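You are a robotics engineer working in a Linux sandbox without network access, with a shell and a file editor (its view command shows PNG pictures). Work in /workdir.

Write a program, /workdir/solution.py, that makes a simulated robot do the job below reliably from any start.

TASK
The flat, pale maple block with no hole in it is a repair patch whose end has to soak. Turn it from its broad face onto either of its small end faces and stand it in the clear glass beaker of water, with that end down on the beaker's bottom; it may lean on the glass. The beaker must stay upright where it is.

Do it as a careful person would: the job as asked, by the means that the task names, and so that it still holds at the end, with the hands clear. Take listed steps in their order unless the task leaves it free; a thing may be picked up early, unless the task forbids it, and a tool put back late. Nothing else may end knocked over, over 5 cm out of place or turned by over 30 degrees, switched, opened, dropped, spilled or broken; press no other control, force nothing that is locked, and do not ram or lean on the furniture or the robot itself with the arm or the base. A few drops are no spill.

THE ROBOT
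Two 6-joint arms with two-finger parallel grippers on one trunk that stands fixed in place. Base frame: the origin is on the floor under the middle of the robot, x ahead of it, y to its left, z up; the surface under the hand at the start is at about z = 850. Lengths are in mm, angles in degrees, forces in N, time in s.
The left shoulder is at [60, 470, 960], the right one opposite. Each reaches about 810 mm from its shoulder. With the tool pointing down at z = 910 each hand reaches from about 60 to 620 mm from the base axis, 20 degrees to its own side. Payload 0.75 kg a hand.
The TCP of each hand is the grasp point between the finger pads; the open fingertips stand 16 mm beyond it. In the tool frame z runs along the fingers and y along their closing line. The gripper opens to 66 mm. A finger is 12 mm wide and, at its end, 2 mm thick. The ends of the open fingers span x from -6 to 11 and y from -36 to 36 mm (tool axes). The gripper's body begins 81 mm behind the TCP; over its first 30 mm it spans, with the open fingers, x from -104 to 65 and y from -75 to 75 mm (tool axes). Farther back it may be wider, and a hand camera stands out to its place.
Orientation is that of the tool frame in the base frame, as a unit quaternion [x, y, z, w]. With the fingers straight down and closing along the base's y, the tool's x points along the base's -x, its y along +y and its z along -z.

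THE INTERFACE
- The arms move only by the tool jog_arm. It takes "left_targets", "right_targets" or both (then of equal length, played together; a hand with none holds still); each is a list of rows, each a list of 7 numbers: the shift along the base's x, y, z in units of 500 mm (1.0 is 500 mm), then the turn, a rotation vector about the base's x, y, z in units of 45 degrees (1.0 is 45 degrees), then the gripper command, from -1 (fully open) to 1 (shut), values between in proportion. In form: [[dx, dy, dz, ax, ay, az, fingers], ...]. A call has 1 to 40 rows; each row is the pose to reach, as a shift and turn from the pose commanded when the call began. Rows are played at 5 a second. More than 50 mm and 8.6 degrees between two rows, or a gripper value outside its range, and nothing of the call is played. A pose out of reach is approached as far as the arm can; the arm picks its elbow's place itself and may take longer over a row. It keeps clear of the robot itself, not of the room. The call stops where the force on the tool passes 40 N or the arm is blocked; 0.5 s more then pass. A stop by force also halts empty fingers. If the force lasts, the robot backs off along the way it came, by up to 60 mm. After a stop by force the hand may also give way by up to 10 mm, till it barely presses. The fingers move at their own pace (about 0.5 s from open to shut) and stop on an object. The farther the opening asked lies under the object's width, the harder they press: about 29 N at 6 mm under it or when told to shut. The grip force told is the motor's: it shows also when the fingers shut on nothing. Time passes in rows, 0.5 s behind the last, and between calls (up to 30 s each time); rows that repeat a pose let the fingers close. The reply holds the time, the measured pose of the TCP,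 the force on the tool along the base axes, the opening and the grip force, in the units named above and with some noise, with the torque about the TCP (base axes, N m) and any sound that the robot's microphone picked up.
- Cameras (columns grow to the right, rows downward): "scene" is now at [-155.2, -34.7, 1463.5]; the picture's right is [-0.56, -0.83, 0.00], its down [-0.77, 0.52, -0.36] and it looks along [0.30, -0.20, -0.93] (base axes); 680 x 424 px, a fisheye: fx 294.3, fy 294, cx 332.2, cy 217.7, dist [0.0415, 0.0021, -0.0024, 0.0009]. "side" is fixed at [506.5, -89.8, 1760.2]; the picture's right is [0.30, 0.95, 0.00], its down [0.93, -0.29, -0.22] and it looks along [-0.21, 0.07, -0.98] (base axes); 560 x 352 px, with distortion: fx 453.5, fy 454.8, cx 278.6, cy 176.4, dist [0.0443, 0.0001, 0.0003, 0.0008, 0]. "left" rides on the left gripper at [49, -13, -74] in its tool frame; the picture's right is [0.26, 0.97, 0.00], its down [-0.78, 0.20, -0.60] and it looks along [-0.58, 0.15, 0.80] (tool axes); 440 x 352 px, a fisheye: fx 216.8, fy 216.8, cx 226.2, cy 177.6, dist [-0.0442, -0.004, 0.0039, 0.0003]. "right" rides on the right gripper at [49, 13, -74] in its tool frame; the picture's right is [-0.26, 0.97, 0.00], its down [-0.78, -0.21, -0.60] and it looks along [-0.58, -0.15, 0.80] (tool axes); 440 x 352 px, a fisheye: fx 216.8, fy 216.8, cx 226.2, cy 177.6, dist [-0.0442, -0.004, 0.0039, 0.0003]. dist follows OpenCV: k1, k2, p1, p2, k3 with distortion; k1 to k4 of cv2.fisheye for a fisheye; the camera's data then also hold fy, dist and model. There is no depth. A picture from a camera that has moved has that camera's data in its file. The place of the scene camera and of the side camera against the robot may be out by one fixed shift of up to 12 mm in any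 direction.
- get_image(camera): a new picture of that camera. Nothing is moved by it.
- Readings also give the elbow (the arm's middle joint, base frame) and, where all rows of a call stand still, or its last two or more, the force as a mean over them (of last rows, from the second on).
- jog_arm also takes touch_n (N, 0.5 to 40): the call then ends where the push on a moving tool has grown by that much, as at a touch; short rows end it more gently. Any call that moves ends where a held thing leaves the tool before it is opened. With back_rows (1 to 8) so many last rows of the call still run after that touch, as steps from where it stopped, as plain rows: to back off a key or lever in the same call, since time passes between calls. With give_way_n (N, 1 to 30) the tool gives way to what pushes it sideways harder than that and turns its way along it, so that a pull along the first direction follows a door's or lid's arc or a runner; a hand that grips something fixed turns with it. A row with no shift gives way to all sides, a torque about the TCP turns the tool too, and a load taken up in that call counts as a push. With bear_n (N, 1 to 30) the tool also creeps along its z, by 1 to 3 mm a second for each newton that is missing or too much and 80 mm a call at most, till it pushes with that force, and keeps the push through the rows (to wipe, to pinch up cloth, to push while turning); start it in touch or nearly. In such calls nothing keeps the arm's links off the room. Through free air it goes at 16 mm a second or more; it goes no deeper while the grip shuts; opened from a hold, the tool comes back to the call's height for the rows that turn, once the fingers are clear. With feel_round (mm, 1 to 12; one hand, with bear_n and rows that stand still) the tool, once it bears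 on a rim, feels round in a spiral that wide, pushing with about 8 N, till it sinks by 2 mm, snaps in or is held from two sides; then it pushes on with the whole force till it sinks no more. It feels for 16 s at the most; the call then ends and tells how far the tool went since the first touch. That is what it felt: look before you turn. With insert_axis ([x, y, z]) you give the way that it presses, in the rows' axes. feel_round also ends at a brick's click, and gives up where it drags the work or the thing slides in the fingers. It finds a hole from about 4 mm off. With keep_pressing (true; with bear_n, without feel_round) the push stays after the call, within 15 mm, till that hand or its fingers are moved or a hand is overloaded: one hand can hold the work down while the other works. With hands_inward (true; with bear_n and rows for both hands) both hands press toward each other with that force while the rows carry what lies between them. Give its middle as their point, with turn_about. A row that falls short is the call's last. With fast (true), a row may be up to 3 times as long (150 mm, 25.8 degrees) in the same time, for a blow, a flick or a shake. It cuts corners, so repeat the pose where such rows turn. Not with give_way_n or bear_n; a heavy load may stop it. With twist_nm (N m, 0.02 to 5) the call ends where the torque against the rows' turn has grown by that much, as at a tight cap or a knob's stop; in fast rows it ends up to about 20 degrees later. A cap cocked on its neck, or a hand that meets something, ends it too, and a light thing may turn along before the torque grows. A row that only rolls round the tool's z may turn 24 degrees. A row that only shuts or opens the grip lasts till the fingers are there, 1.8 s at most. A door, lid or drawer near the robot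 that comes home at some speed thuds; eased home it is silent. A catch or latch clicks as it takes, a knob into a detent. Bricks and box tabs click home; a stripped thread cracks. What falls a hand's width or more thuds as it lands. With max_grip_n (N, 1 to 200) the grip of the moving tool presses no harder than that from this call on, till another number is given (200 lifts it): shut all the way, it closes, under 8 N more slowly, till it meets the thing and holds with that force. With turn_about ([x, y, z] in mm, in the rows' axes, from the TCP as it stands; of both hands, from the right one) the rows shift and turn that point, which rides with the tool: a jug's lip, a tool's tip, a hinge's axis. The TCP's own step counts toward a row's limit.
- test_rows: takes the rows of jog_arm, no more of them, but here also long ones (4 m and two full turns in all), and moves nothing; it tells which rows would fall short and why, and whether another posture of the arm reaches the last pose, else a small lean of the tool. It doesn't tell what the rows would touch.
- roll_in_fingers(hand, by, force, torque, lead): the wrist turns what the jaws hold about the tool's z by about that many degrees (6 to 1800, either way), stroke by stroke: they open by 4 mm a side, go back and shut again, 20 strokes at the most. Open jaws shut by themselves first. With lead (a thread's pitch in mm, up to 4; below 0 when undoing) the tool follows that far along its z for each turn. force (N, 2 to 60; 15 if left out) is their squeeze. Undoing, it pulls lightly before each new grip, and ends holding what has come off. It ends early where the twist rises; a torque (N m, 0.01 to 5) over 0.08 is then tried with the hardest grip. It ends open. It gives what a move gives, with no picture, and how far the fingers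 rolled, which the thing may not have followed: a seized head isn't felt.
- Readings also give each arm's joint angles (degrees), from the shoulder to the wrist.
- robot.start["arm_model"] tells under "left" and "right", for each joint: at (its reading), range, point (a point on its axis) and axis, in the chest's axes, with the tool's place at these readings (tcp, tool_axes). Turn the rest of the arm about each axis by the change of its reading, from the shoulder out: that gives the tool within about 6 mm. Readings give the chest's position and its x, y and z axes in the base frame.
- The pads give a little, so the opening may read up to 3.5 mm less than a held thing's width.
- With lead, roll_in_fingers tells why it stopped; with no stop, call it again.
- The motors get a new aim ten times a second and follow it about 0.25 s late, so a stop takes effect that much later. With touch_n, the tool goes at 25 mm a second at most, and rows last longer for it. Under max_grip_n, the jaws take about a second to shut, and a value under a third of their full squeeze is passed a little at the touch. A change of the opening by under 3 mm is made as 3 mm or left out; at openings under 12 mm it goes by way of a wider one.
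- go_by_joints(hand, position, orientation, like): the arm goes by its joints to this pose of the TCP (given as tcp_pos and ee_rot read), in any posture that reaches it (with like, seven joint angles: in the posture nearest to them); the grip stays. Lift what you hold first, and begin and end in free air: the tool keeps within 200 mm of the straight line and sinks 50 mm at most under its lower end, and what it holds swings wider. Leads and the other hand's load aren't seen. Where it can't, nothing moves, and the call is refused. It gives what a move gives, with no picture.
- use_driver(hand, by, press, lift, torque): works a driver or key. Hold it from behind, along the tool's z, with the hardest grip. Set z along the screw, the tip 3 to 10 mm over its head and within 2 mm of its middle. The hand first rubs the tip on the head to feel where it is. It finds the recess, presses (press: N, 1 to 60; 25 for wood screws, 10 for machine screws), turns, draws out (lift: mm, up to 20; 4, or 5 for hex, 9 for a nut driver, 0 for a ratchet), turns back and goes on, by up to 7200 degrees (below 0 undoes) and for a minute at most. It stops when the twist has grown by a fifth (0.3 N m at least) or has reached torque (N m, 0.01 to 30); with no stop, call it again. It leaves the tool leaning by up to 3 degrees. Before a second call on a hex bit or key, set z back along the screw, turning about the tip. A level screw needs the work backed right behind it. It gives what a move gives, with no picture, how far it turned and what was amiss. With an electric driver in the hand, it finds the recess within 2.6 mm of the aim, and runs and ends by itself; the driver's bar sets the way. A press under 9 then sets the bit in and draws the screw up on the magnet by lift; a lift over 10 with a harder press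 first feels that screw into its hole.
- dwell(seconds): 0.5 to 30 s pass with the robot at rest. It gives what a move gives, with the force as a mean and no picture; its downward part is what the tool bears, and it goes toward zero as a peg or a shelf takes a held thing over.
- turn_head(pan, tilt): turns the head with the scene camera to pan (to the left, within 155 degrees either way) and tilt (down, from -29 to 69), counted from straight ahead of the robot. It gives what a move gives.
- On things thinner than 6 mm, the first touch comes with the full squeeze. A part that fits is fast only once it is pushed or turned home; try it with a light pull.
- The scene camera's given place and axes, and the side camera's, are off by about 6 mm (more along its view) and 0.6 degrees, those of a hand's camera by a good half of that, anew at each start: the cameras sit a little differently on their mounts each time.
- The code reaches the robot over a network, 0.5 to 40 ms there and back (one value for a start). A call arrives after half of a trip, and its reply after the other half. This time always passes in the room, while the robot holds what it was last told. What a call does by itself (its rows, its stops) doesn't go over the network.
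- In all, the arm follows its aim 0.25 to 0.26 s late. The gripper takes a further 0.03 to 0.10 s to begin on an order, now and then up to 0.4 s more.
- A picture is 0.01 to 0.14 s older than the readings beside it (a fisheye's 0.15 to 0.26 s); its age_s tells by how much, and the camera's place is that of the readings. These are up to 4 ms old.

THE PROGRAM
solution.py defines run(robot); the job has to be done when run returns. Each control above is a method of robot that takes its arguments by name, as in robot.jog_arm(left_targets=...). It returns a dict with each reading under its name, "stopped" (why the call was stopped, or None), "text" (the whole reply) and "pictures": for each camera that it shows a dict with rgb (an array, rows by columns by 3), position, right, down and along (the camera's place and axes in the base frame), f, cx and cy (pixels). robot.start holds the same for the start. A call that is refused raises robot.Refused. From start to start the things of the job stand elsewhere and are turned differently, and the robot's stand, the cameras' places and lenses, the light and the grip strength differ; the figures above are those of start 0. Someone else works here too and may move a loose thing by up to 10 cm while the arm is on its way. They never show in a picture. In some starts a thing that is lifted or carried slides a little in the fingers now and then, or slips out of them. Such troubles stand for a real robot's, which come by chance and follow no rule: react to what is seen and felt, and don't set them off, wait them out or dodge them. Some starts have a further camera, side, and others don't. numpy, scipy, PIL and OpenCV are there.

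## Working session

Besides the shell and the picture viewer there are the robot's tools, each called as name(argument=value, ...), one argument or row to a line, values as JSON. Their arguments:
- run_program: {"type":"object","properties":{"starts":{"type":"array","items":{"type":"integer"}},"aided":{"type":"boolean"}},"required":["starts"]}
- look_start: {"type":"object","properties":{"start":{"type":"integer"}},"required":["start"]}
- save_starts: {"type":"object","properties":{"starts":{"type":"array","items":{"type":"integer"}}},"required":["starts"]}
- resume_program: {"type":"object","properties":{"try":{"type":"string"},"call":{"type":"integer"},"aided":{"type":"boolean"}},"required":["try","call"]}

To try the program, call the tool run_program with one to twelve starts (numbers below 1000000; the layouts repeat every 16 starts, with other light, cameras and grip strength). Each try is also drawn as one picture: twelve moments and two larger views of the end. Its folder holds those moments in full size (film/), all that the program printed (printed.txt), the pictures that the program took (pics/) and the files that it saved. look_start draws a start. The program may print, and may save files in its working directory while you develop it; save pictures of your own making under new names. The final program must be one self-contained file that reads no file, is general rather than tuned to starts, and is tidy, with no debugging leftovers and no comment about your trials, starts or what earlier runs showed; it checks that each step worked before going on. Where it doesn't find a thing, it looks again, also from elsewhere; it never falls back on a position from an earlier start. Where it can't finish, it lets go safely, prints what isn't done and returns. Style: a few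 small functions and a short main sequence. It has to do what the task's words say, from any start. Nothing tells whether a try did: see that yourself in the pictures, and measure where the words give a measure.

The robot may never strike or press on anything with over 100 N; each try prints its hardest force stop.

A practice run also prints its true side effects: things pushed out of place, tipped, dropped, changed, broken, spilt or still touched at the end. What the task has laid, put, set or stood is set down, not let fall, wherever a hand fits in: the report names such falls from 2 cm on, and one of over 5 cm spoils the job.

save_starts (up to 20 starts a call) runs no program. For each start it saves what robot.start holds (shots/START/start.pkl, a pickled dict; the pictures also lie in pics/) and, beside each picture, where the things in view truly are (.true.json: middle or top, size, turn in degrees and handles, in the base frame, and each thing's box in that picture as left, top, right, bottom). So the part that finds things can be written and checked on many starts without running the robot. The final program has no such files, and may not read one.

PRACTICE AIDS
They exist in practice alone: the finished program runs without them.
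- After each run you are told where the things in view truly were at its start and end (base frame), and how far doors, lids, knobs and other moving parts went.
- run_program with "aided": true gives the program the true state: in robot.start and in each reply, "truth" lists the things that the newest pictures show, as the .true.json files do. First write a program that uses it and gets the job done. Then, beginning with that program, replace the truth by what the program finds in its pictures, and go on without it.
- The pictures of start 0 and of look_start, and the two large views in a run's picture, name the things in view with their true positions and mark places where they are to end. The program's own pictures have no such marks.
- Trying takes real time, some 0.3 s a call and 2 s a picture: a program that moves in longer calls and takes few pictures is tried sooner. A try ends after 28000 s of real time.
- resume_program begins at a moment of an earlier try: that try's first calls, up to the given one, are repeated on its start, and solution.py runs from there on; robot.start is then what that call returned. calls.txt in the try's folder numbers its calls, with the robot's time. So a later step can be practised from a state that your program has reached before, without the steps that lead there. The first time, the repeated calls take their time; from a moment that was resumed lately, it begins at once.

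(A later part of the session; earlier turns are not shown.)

run_program(
  starts=[3008,3009,3010,3011,3012,3013,3014,3015,3016,3017,3018,3019],
)

```text
start 3008: the program ran to its end; ended at 124 s after 64 calls; force stops 0; side effects: none; picture: runs/053_start3008/film.png
truly, at the start (base frame, mm): maple repair patch middle [368.0, -114.0, 856.0], turned -30.0 degrees; lab beaker middle [530.0, -28.0, 897.0], turned 76.0 degrees
truly, at the end (base frame, mm): maple repair patch middle [530.0, -25.0, 909.0], turned 77.0 degrees; lab beaker middle [530.0, -26.0, 897.0], turned 76.0 degrees
Trouble: the block has moved.
The block stands in the beaker.

start 3009: the program ran to its end; ended at 95 s after 47 calls; force stops 0; side effects: none; picture: runs/053_start3009/film.png
truly, at the start (base frame, mm): maple repair patch middle [395.0, -110.0, 856.0], turned 84.0 degrees; lab beaker middle [376.0, 80.0, 897.0], turned 74.0 degrees
truly, at the end (base frame, mm): maple repair patch middle [377.0, 84.0, 909.0], turned 34.0 degrees; lab beaker middle [377.0, 83.0, 897.0], turned 69.0 degrees
The block stands in the beaker.

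start 3010: the program ran to its end; ended at 102 s after 54 calls; force stops 0; side effects: none; picture: runs/053_start3010/film.png
truly, at the start (base frame, mm): maple repair patch middle [323.0, -94.0, 856.0], turned 178.0 degrees; lab beaker middle [425.0, 91.0, 897.0], turned 70.0 degrees
truly, at the end (base frame, mm): maple repair patch middle [424.0, 95.0, 909.0], turned 109.0 degrees; lab beaker middle [424.0, 92.0, 897.0], turned 75.0 degrees
The block stands in the beaker.

start 3011: the program ran to its end; ended at 123 s after 66 calls; force stops 0; side effects: none; picture: runs/053_start3011/film.png
truly, at the start (base frame, mm): maple repair patch middle [414.0, -118.0, 856.0], turned -42.0 degrees; lab beaker middle [446.0, 165.0, 897.0], turned -77.0 degrees
truly, at the end (base frame, mm): maple repair patch middle [446.0, 161.0, 909.0], turned 69.0 degrees; lab beaker middle [446.0, 162.0, 897.0], turned -85.0 degrees
Trouble: the block has moved.
The block stands in the beaker.

start 3012: the program ran to its end; ended at 113 s after 60 calls; force stops 0; side effects: none; picture: runs/053_start3012/film.png
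truly, at the start (base frame, mm): maple repair patch middle [433.0, -62.0, 856.0], turned -157.0 degrees; lab beaker middle [308.0, 73.0, 897.0], turned 177.0 degrees
truly, at the end (base frame, mm): maple repair patch middle [302.0, 71.0, 909.0], turned -54.0 degrees; lab beaker middle [303.0, 71.0, 897.0], turned -179.0 degrees
Trouble: the block has moved.
The block stands in the beaker.

start 3013: the program ran to its end; ended at 89 s after 47 calls; force stops 0; side effects: none; picture: runs/053_start3013/film.png
truly, at the start (base frame, mm): maple repair patch middle [384.0, -139.0, 856.0], turned 120.0 degrees; lab beaker middle [450.0, 106.0, 897.0], turned -141.0 degrees
truly, at the end (base frame, mm): maple repair patch middle [450.0, 110.0, 909.0], turned 50.0 degrees; lab beaker middle [452.0, 109.0, 897.0], turned -137.0 degrees
The block stands in the beaker.

start 3014: the program ran to its end; ended at 86 s after 45 calls; force stops 0; side effects: none; picture: runs/053_start3014/film.png
truly, at the start (base frame, mm): maple repair patch middle [530.0, -62.0, 856.0], turned 30.0 degrees; lab beaker middle [349.0, -8.0, 897.0], turned 21.0 degrees
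truly, at the end (base frame, mm): maple repair patch middle [350.0, -7.0, 909.0], turned -79.0 degrees; lab beaker middle [349.0, -8.0, 897.0], turned 22.0 degrees
The block stands in the beaker.

start 3015: the program ran to its end; ended at 90 s after 47 calls; force stops 0; side effects: none; picture: runs/053_start3015/film.png
truly, at the start (base frame, mm): maple repair patch middle [511.0, -171.0, 856.0], turned -135.0 degrees; lab beaker middle [328.0, 22.0, 897.0], turned 136.0 degrees
truly, at the end (base frame, mm): maple repair patch middle [327.0, 22.0, 909.0], turned -77.0 degrees; lab beaker middle [328.0, 21.0, 897.0], turned 137.0 degrees
The block stands in the beaker.

start 3016: the program ran to its end; ended at 128 s after 72 calls; force stops 0; side effects: none; picture: runs/053_start3016/film.png
truly, at the start (base frame, mm): maple repair patch middle [386.0, -119.0, 856.0], turned 28.0 degrees; lab beaker middle [423.0, 125.0, 897.0], turned -125.0 degrees
truly, at the end (base frame, mm): maple repair patch middle [422.0, 127.0, 909.0], turned -116.0 degrees; lab beaker middle [423.0, 127.0, 897.0], turned -118.0 degrees
Trouble: the block has moved.
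The block stands in the beaker.

start 3017: the program ran to its end; ended at 95 s after 47 calls; force stops 0; side effects: none; picture: runs/053_start3017/film.png
truly, at the start (base frame, mm): maple repair patch middle [438.0, -141.0, 856.0], turned -103.0 degrees; lab beaker middle [431.0, 44.0, 897.0], turned 138.0 degrees
truly, at the end (base frame, mm): maple repair patch middle [430.0, 45.0, 909.0], turned -164.0 degrees; lab beaker middle [431.0, 44.0, 897.0], turned 138.0 degrees
The block stands in the beaker.

start 3018: the program ran to its end; ended at 93 s after 45 calls; force stops 0; side effects: none; picture: runs/053_start3018/film.png
truly, at the start (base frame, mm): maple repair patch middle [380.0, -109.0, 856.0], turned -100.0 degrees; lab beaker middle [420.0, 15.0, 897.0], turned -143.0 degrees
truly, at the end (base frame, mm): maple repair patch middle [419.0, 12.0, 909.0], turned -152.0 degrees; lab beaker middle [420.0, 13.0, 897.0], turned -141.0 degrees
The block stands in the beaker.

start 3019: the program ran to its end; ended at 90 s after 47 calls; force stops 0; side effects: none; picture: runs/053_start3019/film.png
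truly, at the start (base frame, mm): maple repair patch middle [291.0, -203.0, 856.0], turned -55.0 degrees; lab beaker middle [391.0, 49.0, 897.0], turned 92.0 degrees
truly, at the end (base frame, mm): maple repair patch middle [389.0, 50.0, 909.0], turned 98.0 degrees; lab beaker middle [389.0, 48.0, 897.0], turned 91.0 degrees
The block stands in the beaker.
```

run_program(
  starts=[3020,3021,3022,3023,3024,3025,3026,3027,3028,3029,3030,3031],
)

```text
start 3020: the program ran to its end; ended at 158 s after 92 calls; force stops 0; side effects: none; picture: runs/054_start3020/film.png
truly, at the start (base frame, mm): maple repair patch middle [353.0, -69.0, 856.0], turned 174.0 degrees; lab beaker middle [493.0, 127.0, 897.0], turned 28.0 degrees
truly, at the end (base frame, mm): maple repair patch middle [497.0, 130.0, 909.0], turned -156.0 degrees; lab beaker middle [494.0, 127.0, 897.0], turned 28.0 degrees
Trouble: stopped in row 8 (right hand): the held thing left the tool; the commanded pose is now the measured one.
The block stands in the beaker.

start 3021: the program ran to its end; ended at 84 s after 47 calls; force stops 0; side effects: none; picture: runs/054_start3021/film.png
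truly, at the start (base frame, mm): maple repair patch middle [354.0, -193.0, 856.0], turned 21.0 degrees; lab beaker middle [365.0, 7.0, 897.0], turned 166.0 degrees
truly, at the end (base frame, mm): maple repair patch middle [364.0, 8.0, 909.0], turned -128.0 degrees; lab beaker middle [366.0, 7.0, 897.0], turned 167.0 degrees
The block stands in the beaker.

start 3022: the program ran to its end; ended at 89 s after 51 calls; force stops 0; side effects: none; picture: runs/054_start3022/film.png
truly, at the start (base frame, mm): maple repair patch middle [370.0, -193.0, 856.0], turned 166.0 degrees; lab beaker middle [382.0, 64.0, 897.0], turned 19.0 degrees
truly, at the end (base frame, mm): maple repair patch middle [384.0, 66.0, 909.0], turned -77.0 degrees; lab beaker middle [382.0, 66.0, 897.0], turned 24.0 degrees
The block stands in the beaker.

start 3023: the program ran to its end; ended at 102 s after 47 calls; force stops 0; side effects: none; picture: runs/054_start3023/film.png
truly, at the start (base frame, mm): maple repair patch middle [266.0, -105.0, 856.0], turned -105.0 degrees; lab beaker middle [372.0, 133.0, 897.0], turned -122.0 degrees
truly, at the end (base frame, mm): maple repair patch middle [370.0, 125.0, 909.0], turned -152.0 degrees; lab beaker middle [371.0, 127.0, 897.0], turned -128.0 degrees
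The block stands in the beaker.

start 3024: the program ran to its end; ended at 114 s after 62 calls; force stops 0; side effects: none; picture: runs/054_start3024/film.png
truly, at the start (base frame, mm): maple repair patch middle [368.0, -114.0, 856.0], turned -30.0 degrees; lab beaker middle [530.0, -28.0, 897.0], turned 76.0 degrees
truly, at the end (base frame, mm): maple repair patch middle [526.0, -25.0, 909.0], turned 77.0 degrees; lab beaker middle [526.0, -27.0, 897.0], turned 76.0 degrees
Trouble: the block has moved.
The block stands in the beaker.

start 3025: the program ran to its end; ended at 135 s after 75 calls; force stops 0; side effects: none; picture: runs/054_start3025/film.png
truly, at the start (base frame, mm): maple repair patch middle [395.0, -110.0, 856.0], turned 84.0 degrees; lab beaker middle [376.0, 80.0, 897.0], turned 74.0 degrees
truly, at the end (base frame, mm): maple repair patch middle [379.0, 82.0, 909.0], turned 73.0 degrees; lab beaker middle [376.0, 80.0, 897.0], turned 69.0 degrees
The block stands in the beaker.

start 3026: the program ran to its end; ended at 98 s after 50 calls; force stops 0; side effects: none; picture: runs/054_start3026/film.png
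truly, at the start (base frame, mm): maple repair patch middle [323.0, -94.0, 856.0], turned 178.0 degrees; lab beaker middle [425.0, 91.0, 897.0], turned 70.0 degrees
truly, at the end (base frame, mm): maple repair patch middle [424.0, 94.0, 909.0], turned -86.0 degrees; lab beaker middle [423.0, 94.0, 897.0], turned 74.0 degrees
The block stands in the beaker.

start 3027: the program ran to its end; ended at 90 s after 47 calls; force stops 0; side effects: none; picture: runs/054_start3027/film.png
truly, at the start (base frame, mm): maple repair patch middle [414.0, -118.0, 856.0], turned -42.0 degrees; lab beaker middle [446.0, 165.0, 897.0], turned -77.0 degrees
truly, at the end (base frame, mm): maple repair patch middle [445.0, 162.0, 909.0], turned 77.0 degrees; lab beaker middle [445.0, 166.0, 897.0], turned -80.0 degrees
The block stands in the beaker.

start 3028: the program ran to its end; ended at 124 s after 70 calls; force stops 0; side effects: none; picture: runs/054_start3028/film.png
truly, at the start (base frame, mm): maple repair patch middle [433.0, -62.0, 856.0], turned -157.0 degrees; lab beaker middle [308.0, 73.0, 897.0], turned 177.0 degrees
truly, at the end (base frame, mm): maple repair patch middle [304.0, 72.0, 909.0], turned -67.0 degrees; lab beaker middle [306.0, 73.0, 897.0], turned -179.0 degrees
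Trouble: the block has moved.
The block stands in the beaker.

start 3029: the program ran to its end; ended at 118 s after 62 calls; force stops 0; side effects: none; picture: runs/054_start3029/film.png
truly, at the start (base frame, mm): maple repair patch middle [384.0, -139.0, 856.0], turned 120.0 degrees; lab beaker middle [450.0, 106.0, 897.0], turned -141.0 degrees
truly, at the end (base frame, mm): maple repair patch middle [450.0, 107.0, 909.0], turned 46.0 degrees; lab beaker middle [452.0, 108.0, 897.0], turned -138.0 degrees
Trouble: the block has moved.
The block stands in the beaker.

start 3030: the program ran to its end; ended at 88 s after 47 calls; force stops 0; side effects: none; picture: runs/054_start3030/film.png
truly, at the start (base frame, mm): maple repair patch middle [530.0, -62.0, 856.0], turned 30.0 degrees; lab beaker middle [349.0, -8.0, 897.0], turned 21.0 degrees
truly, at the end (base frame, mm): maple repair patch middle [358.0, -7.0, 909.0], turned -71.0 degrees; lab beaker middle [356.0, -7.0, 897.0], turned 20.0 degrees
The block stands in the beaker.

start 3031: the program ran to its end; ended at 87 s after 45 calls; force stops 0; side effects: none; picture: runs/054_start3031/film.png
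truly, at the start (base frame, mm): maple repair patch middle [511.0, -171.0, 856.0], turned -135.0 degrees; lab beaker middle [328.0, 22.0, 897.0], turned 136.0 degrees
truly, at the end (base frame, mm): maple repair patch middle [329.0, 22.0, 909.0], turned -72.0 degrees; lab beaker middle [330.0, 20.0, 897.0], turned 130.0 degrees
The block stands in the beaker.
```

View /workdir/runs/053_start3012/film.png

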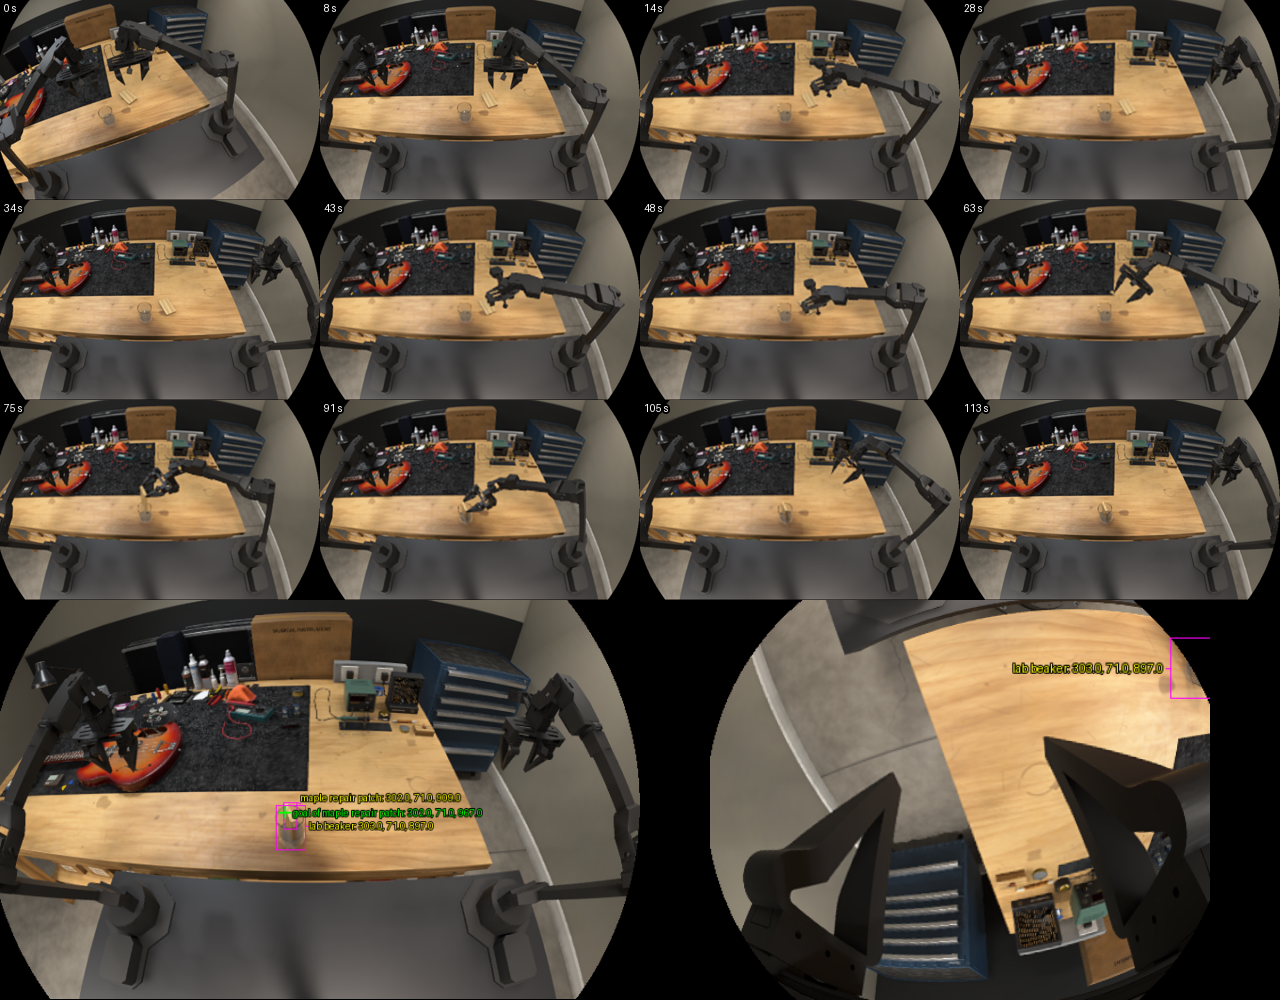

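run_program(
  starts=[3032,3033,3034,3035,3036,3037,3038,3039,3040,3041,3042,3043],
)

```text
start 3032: the program ran to its end; ended at 139 s after 78 calls; force stops 0; side effects: none; picture: runs/055_start3032/film.png
truly, at the start (base frame, mm): maple repair patch middle [386.0, -119.0, 856.0], turned 28.0 degrees; lab beaker middle [423.0, 125.0, 897.0], turned -125.0 degrees
truly, at the end (base frame, mm): maple repair patch middle [423.0, 123.0, 909.0], turned 79.0 degrees; lab beaker middle [424.0, 126.0, 897.0], turned -121.0 degrees
Trouble: the block has moved.
The block stands in the beaker.

start 3033: the program ran to its end; ended at 142 s after 74 calls; force stops 0; side effects: none; picture: runs/055_start3033/film.png
truly, at the start (base frame, mm): maple repair patch middle [438.0, -141.0, 856.0], turned -103.0 degrees; lab beaker middle [431.0, 44.0, 897.0], turned 138.0 degrees
truly, at the end (base frame, mm): maple repair patch middle [429.0, 43.0, 909.0], turned -164.0 degrees; lab beaker middle [431.0, 42.0, 897.0], turned 138.0 degrees
Trouble: stopped in row 8 (right hand): the held thing left the tool; the commanded pose is now the measured one.
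The block stands in the beaker.

start 3034: the program ran to its end; ended at 105 s after 51 calls; force stops 0; side effects: none; picture: runs/055_start3034/film.png
truly, at the start (base frame, mm): maple repair patch middle [380.0, -109.0, 856.0], turned -100.0 degrees; lab beaker middle [420.0, 15.0, 897.0], turned -143.0 degrees
truly, at the end (base frame, mm): maple repair patch middle [417.0, 11.0, 909.0], turned 157.0 degrees; lab beaker middle [419.0, 12.0, 897.0], turned -143.0 degrees
The block stands in the beaker.

start 3035: the program ran to its end; ended at 82 s after 45 calls; force stops 0; side effects: none; picture: runs/055_start3035/film.png
truly, at the start (base frame, mm): maple repair patch middle [291.0, -203.0, 856.0], turned -55.0 degrees; lab beaker middle [391.0, 49.0, 897.0], turned 92.0 degrees
truly, at the end (base frame, mm): maple repair patch middle [388.0, 52.0, 909.0], turned 96.0 degrees; lab beaker middle [388.0, 49.0, 897.0], turned 90.0 degrees
The block stands in the beaker.

start 3036: the program ran to its end; ended at 143 s after 86 calls; force stops 0; side effects: none; picture: runs/055_start3036/film.png
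truly, at the start (base frame, mm): maple repair patch middle [353.0, -69.0, 856.0], turned 174.0 degrees; lab beaker middle [493.0, 127.0, 897.0], turned 28.0 degrees
truly, at the end (base frame, mm): maple repair patch middle [496.0, 129.0, 909.0], turned -151.0 degrees; lab beaker middle [494.0, 127.0, 897.0], turned 30.0 degrees
Trouble: the fingers do not come round the block.
The block stands in the beaker.

start 3037: the program ran to its end; ended at 98 s after 59 calls; force stops 0; side effects: none; picture: runs/055_start3037/film.png
truly, at the start (base frame, mm): maple repair patch middle [354.0, -193.0, 856.0], turned 21.0 degrees; lab beaker middle [365.0, 7.0, 897.0], turned 166.0 degrees
truly, at the end (base frame, mm): maple repair patch middle [366.0, 7.0, 909.0], turned -171.0 degrees; lab beaker middle [368.0, 6.0, 897.0], turned 172.0 degrees
The block stands in the beaker.

start 3038: the program ran to its end; ended at 87 s after 47 calls; force stops 0; side effects: none; picture: runs/055_start3038/film.png
truly, at the start (base frame, mm): maple repair patch middle [370.0, -193.0, 856.0], turned 166.0 degrees; lab beaker middle [382.0, 64.0, 897.0], turned 19.0 degrees
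truly, at the end (base frame, mm): maple repair patch middle [383.0, 65.0, 909.0], turned -24.0 degrees; lab beaker middle [381.0, 64.0, 897.0], turned 21.0 degrees
The block stands in the beaker.

start 3039: the program ran to its end; ended at 151 s after 78 calls; force stops 0; side effects: none; picture: runs/055_start3039/film.png
truly, at the start (base frame, mm): maple repair patch middle [266.0, -105.0, 856.0], turned -105.0 degrees; lab beaker middle [372.0, 133.0, 897.0], turned -122.0 degrees
truly, at the end (base frame, mm): maple repair patch middle [375.0, 130.0, 909.0], turned 50.0 degrees; lab beaker middle [374.0, 131.0, 897.0], turned -131.0 degrees
Trouble: stopped in row 9 (right hand): the held thing left the tool; the commanded pose is now the measured one.
The block stands in the beaker.

start 3040: the program ran to its end; ended at 114 s after 60 calls; force stops 0; side effects: none; picture: runs/055_start3040/film.png
truly, at the start (base frame, mm): maple repair patch middle [368.0, -114.0, 856.0], turned -30.0 degrees; lab beaker middle [530.0, -28.0, 897.0], turned 76.0 degrees
truly, at the end (base frame, mm): maple repair patch middle [525.0, -25.0, 909.0], turned 74.0 degrees; lab beaker middle [524.0, -28.0, 897.0], turned 71.0 degrees
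Trouble: the block has moved.
The block stands in the beaker.

start 3041: the program ran to its end; ended at 135 s after 68 calls; force stops 0; side effects: none; picture: runs/055_start3041/film.png
truly, at the start (base frame, mm): maple repair patch middle [395.0, -110.0, 856.0], turned 84.0 degrees; lab beaker middle [376.0, 80.0, 897.0], turned 74.0 degrees
truly, at the end (base frame, mm): maple repair patch middle [380.0, 83.0, 909.0], turned 69.0 degrees; lab beaker middle [378.0, 81.0, 897.0], turned 68.0 degrees
Trouble: the block has moved.
The block stands in the beaker.

start 3042: the program ran to its end; ended at 85 s after 45 calls; force stops 0; side effects: none; picture: runs/055_start3042/film.png
truly, at the start (base frame, mm): maple repair patch middle [323.0, -94.0, 856.0], turned 178.0 degrees; lab beaker middle [425.0, 91.0, 897.0], turned 70.0 degrees
truly, at the end (base frame, mm): maple repair patch middle [425.0, 97.0, 909.0], turned -108.0 degrees; lab beaker middle [424.0, 93.0, 897.0], turned 74.0 degrees
The block stands in the beaker.

start 3043: the program ran to its end; ended at 111 s after 65 calls; force stops 0; side effects: none; picture: runs/055_start3043/film.png
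truly, at the start (base frame, mm): maple repair patch middle [414.0, -118.0, 856.0], turned -42.0 degrees; lab beaker middle [446.0, 165.0, 897.0], turned -77.0 degrees
truly, at the end (base frame, mm): maple repair patch middle [447.0, 161.0, 909.0], turned 75.0 degrees; lab beaker middle [447.0, 164.0, 897.0], turned -82.0 degrees
The block stands in the beaker.
```

run_program(
  starts=[3044,3045,3046,3047,3048,3049,3050,3051,3052,3053,3054,3055],
)

```text
start 3044: the program ran to its end; ended at 86 s after 47 calls; force stops 0; side effects: none; picture: runs/056_start3044/film.png
truly, at the start (base frame, mm): maple repair patch middle [433.0, -62.0, 856.0], turned -157.0 degrees; lab beaker middle [308.0, 73.0, 897.0], turned 177.0 degrees
truly, at the end (base frame, mm): maple repair patch middle [304.0, 73.0, 909.0], turned -66.0 degrees; lab beaker middle [305.0, 73.0, 897.0], turned -179.0 degrees
The block stands in the beaker.

start 3045: the program ran to its end; ended at 88 s after 47 calls; force stops 0; side effects: none; picture: runs/056_start3045/film.png
truly, at the start (base frame, mm): maple repair patch middle [384.0, -139.0, 856.0], turned 120.0 degrees; lab beaker middle [450.0, 106.0, 897.0], turned -141.0 degrees
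truly, at the end (base frame, mm): maple repair patch middle [447.0, 108.0, 909.0], turned 65.0 degrees; lab beaker middle [448.0, 107.0, 897.0], turned -137.0 degrees
The block stands in the beaker.

start 3046: the program ran to its end; ended at 141 s after 69 calls; force stops 0; side effects: none; picture: runs/056_start3046/film.png
truly, at the start (base frame, mm): maple repair patch middle [530.0, -62.0, 856.0], turned 30.0 degrees; lab beaker middle [349.0, -8.0, 897.0], turned 21.0 degrees
truly, at the end (base frame, mm): maple repair patch middle [351.0, -7.0, 909.0], turned -76.0 degrees; lab beaker middle [349.0, -8.0, 897.0], turned 21.0 degrees
Trouble: the block has moved.
The block stands in the beaker.

start 3047: the program ran to its end; ended at 89 s after 47 calls; force stops 0; side effects: none; picture: runs/056_start3047/film.png
truly, at the start (base frame, mm): maple repair patch middle [511.0, -171.0, 856.0], turned -135.0 degrees; lab beaker middle [328.0, 22.0, 897.0], turned 136.0 degrees
truly, at the end (base frame, mm): maple repair patch middle [328.0, 21.0, 909.0], turned 103.0 degrees; lab beaker middle [329.0, 20.0, 897.0], turned 133.0 degrees
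The block stands in the beaker.

start 3048: the program ran to its end; ended at 116 s after 62 calls; force stops 0; side effects: none; picture: runs/056_start3048/film.png
truly, at the start (base frame, mm): maple repair patch middle [386.0, -119.0, 856.0], turned 28.0 degrees; lab beaker middle [423.0, 125.0, 897.0], turned -125.0 degrees
truly, at the end (base frame, mm): maple repair patch middle [422.0, 124.0, 909.0], turned 81.0 degrees; lab beaker middle [423.0, 127.0, 897.0], turned -122.0 degrees
Trouble: the block has moved.
The block stands in the beaker.

start 3049: the program ran to its end; ended at 122 s after 60 calls; force stops 0; side effects: none; picture: runs/056_start3049/film.png
truly, at the start (base frame, mm): maple repair patch middle [438.0, -141.0, 856.0], turned -103.0 degrees; lab beaker middle [431.0, 44.0, 897.0], turned 137.0 degrees
truly, at the end (base frame, mm): maple repair patch middle [430.0, 45.0, 909.0], turned -173.0 degrees; lab beaker middle [431.0, 44.0, 897.0], turned 138.0 degrees
Trouble: the block has moved.
The block stands in the beaker.

start 3050: the program ran to its end; ended at 92 s after 45 calls; force stops 0; side effects: none; picture: runs/056_start3050/film.png
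truly, at the start (base frame, mm): maple repair patch middle [380.0, -109.0, 856.0], turned -100.0 degrees; lab beaker middle [420.0, 15.0, 897.0], turned -143.0 degrees
truly, at the end (base frame, mm): maple repair patch middle [418.0, 10.0, 909.0], turned 4.0 degrees; lab beaker middle [419.0, 11.0, 897.0], turned -140.0 degrees
The block stands in the beaker.

start 3051: the program ran to its end; ended at 159 s after 93 calls; force stops 0; side effects: none; picture: runs/056_start3051/film.png
truly, at the start (base frame, mm): maple repair patch middle [291.0, -203.0, 856.0], turned -55.0 degrees; lab beaker middle [391.0, 49.0, 897.0], turned 92.0 degrees
truly, at the end (base frame, mm): maple repair patch middle [389.0, 49.0, 909.0], turned 99.0 degrees; lab beaker middle [390.0, 47.0, 897.0], turned 90.0 degrees
Trouble: stopped in row 7 (right hand): the held thing left the tool; the commanded pose is now the measured one.
Trouble: stopped in row 7 (right hand): the held thing left the tool; the commanded pose is now the measured one.
The block stands in the beaker.

start 3052: the program ran to its end; ended at 115 s after 57 calls; force stops 0; side effects: none; picture: runs/056_start3052/film.png
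truly, at the start (base frame, mm): maple repair patch middle [353.0, -69.0, 856.0], turned 174.0 degrees; lab beaker middle [493.0, 127.0, 897.0], turned 28.0 degrees
truly, at the end (base frame, mm): maple repair patch middle [497.0, 134.0, 909.0], turned -160.0 degrees; lab beaker middle [494.0, 133.0, 897.0], turned 20.0 degrees
The block stands in the beaker.

start 3053: the program ran to its end; ended at 89 s after 49 calls; force stops 0; side effects: none; picture: runs/056_start3053/film.png
truly, at the start (base frame, mm): maple repair patch middle [354.0, -193.0, 856.0], turned 21.0 degrees; lab beaker middle [365.0, 7.0, 897.0], turned 166.0 degrees
truly, at the end (base frame, mm): maple repair patch middle [366.0, 7.0, 909.0], turned 99.0 degrees; lab beaker middle [368.0, 7.0, 897.0], turned 168.0 degrees
The block stands in the beaker.

start 3054: the program ran to its end; ended at 115 s after 64 calls; force stops 0; side effects: none; picture: runs/056_start3054/film.png
truly, at the start (base frame, mm): maple repair patch middle [370.0, -193.0, 856.0], turned 166.0 degrees; lab beaker middle [382.0, 64.0, 897.0], turned 19.0 degrees
truly, at the end (base frame, mm): maple repair patch middle [386.0, 66.0, 909.0], turned -75.0 degrees; lab beaker middle [384.0, 66.0, 897.0], turned 21.0 degrees
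Trouble: the block has moved.
The block stands in the beaker.

start 3055: the program ran to its end; ended at 104 s after 53 calls; force stops 0; side effects: none; picture: runs/056_start3055/film.png
truly, at the start (base frame, mm): maple repair patch middle [266.0, -105.0, 856.0], turned -105.0 degrees; lab beaker middle [372.0, 132.0, 897.0], turned -122.0 degrees
truly, at the end (base frame, mm): maple repair patch middle [374.0, 130.0, 909.0], turned 53.0 degrees; lab beaker middle [374.0, 130.0, 897.0], turned -129.0 degrees
The block stands in the beaker.
```

```bash
cd /workdir; cmp solution.py runs/056_start3055/solution.py && cmp solution.py runs/053_start3008/solution.py && echo "solution.py is the tested file"; cat runs/05[3-6]_*/printed.txt | sed 's/row [0-9]*//' | sort | uniq -c
```

```text
solution.py is the tested file
     48 The block stands in the beaker.
      5 Trouble: stopped in  (right hand): the held thing left the tool; the commanded pose is now the measured one.
     14 Trouble: the block has moved.
      1 Trouble: the fingers do not come round the block.
```

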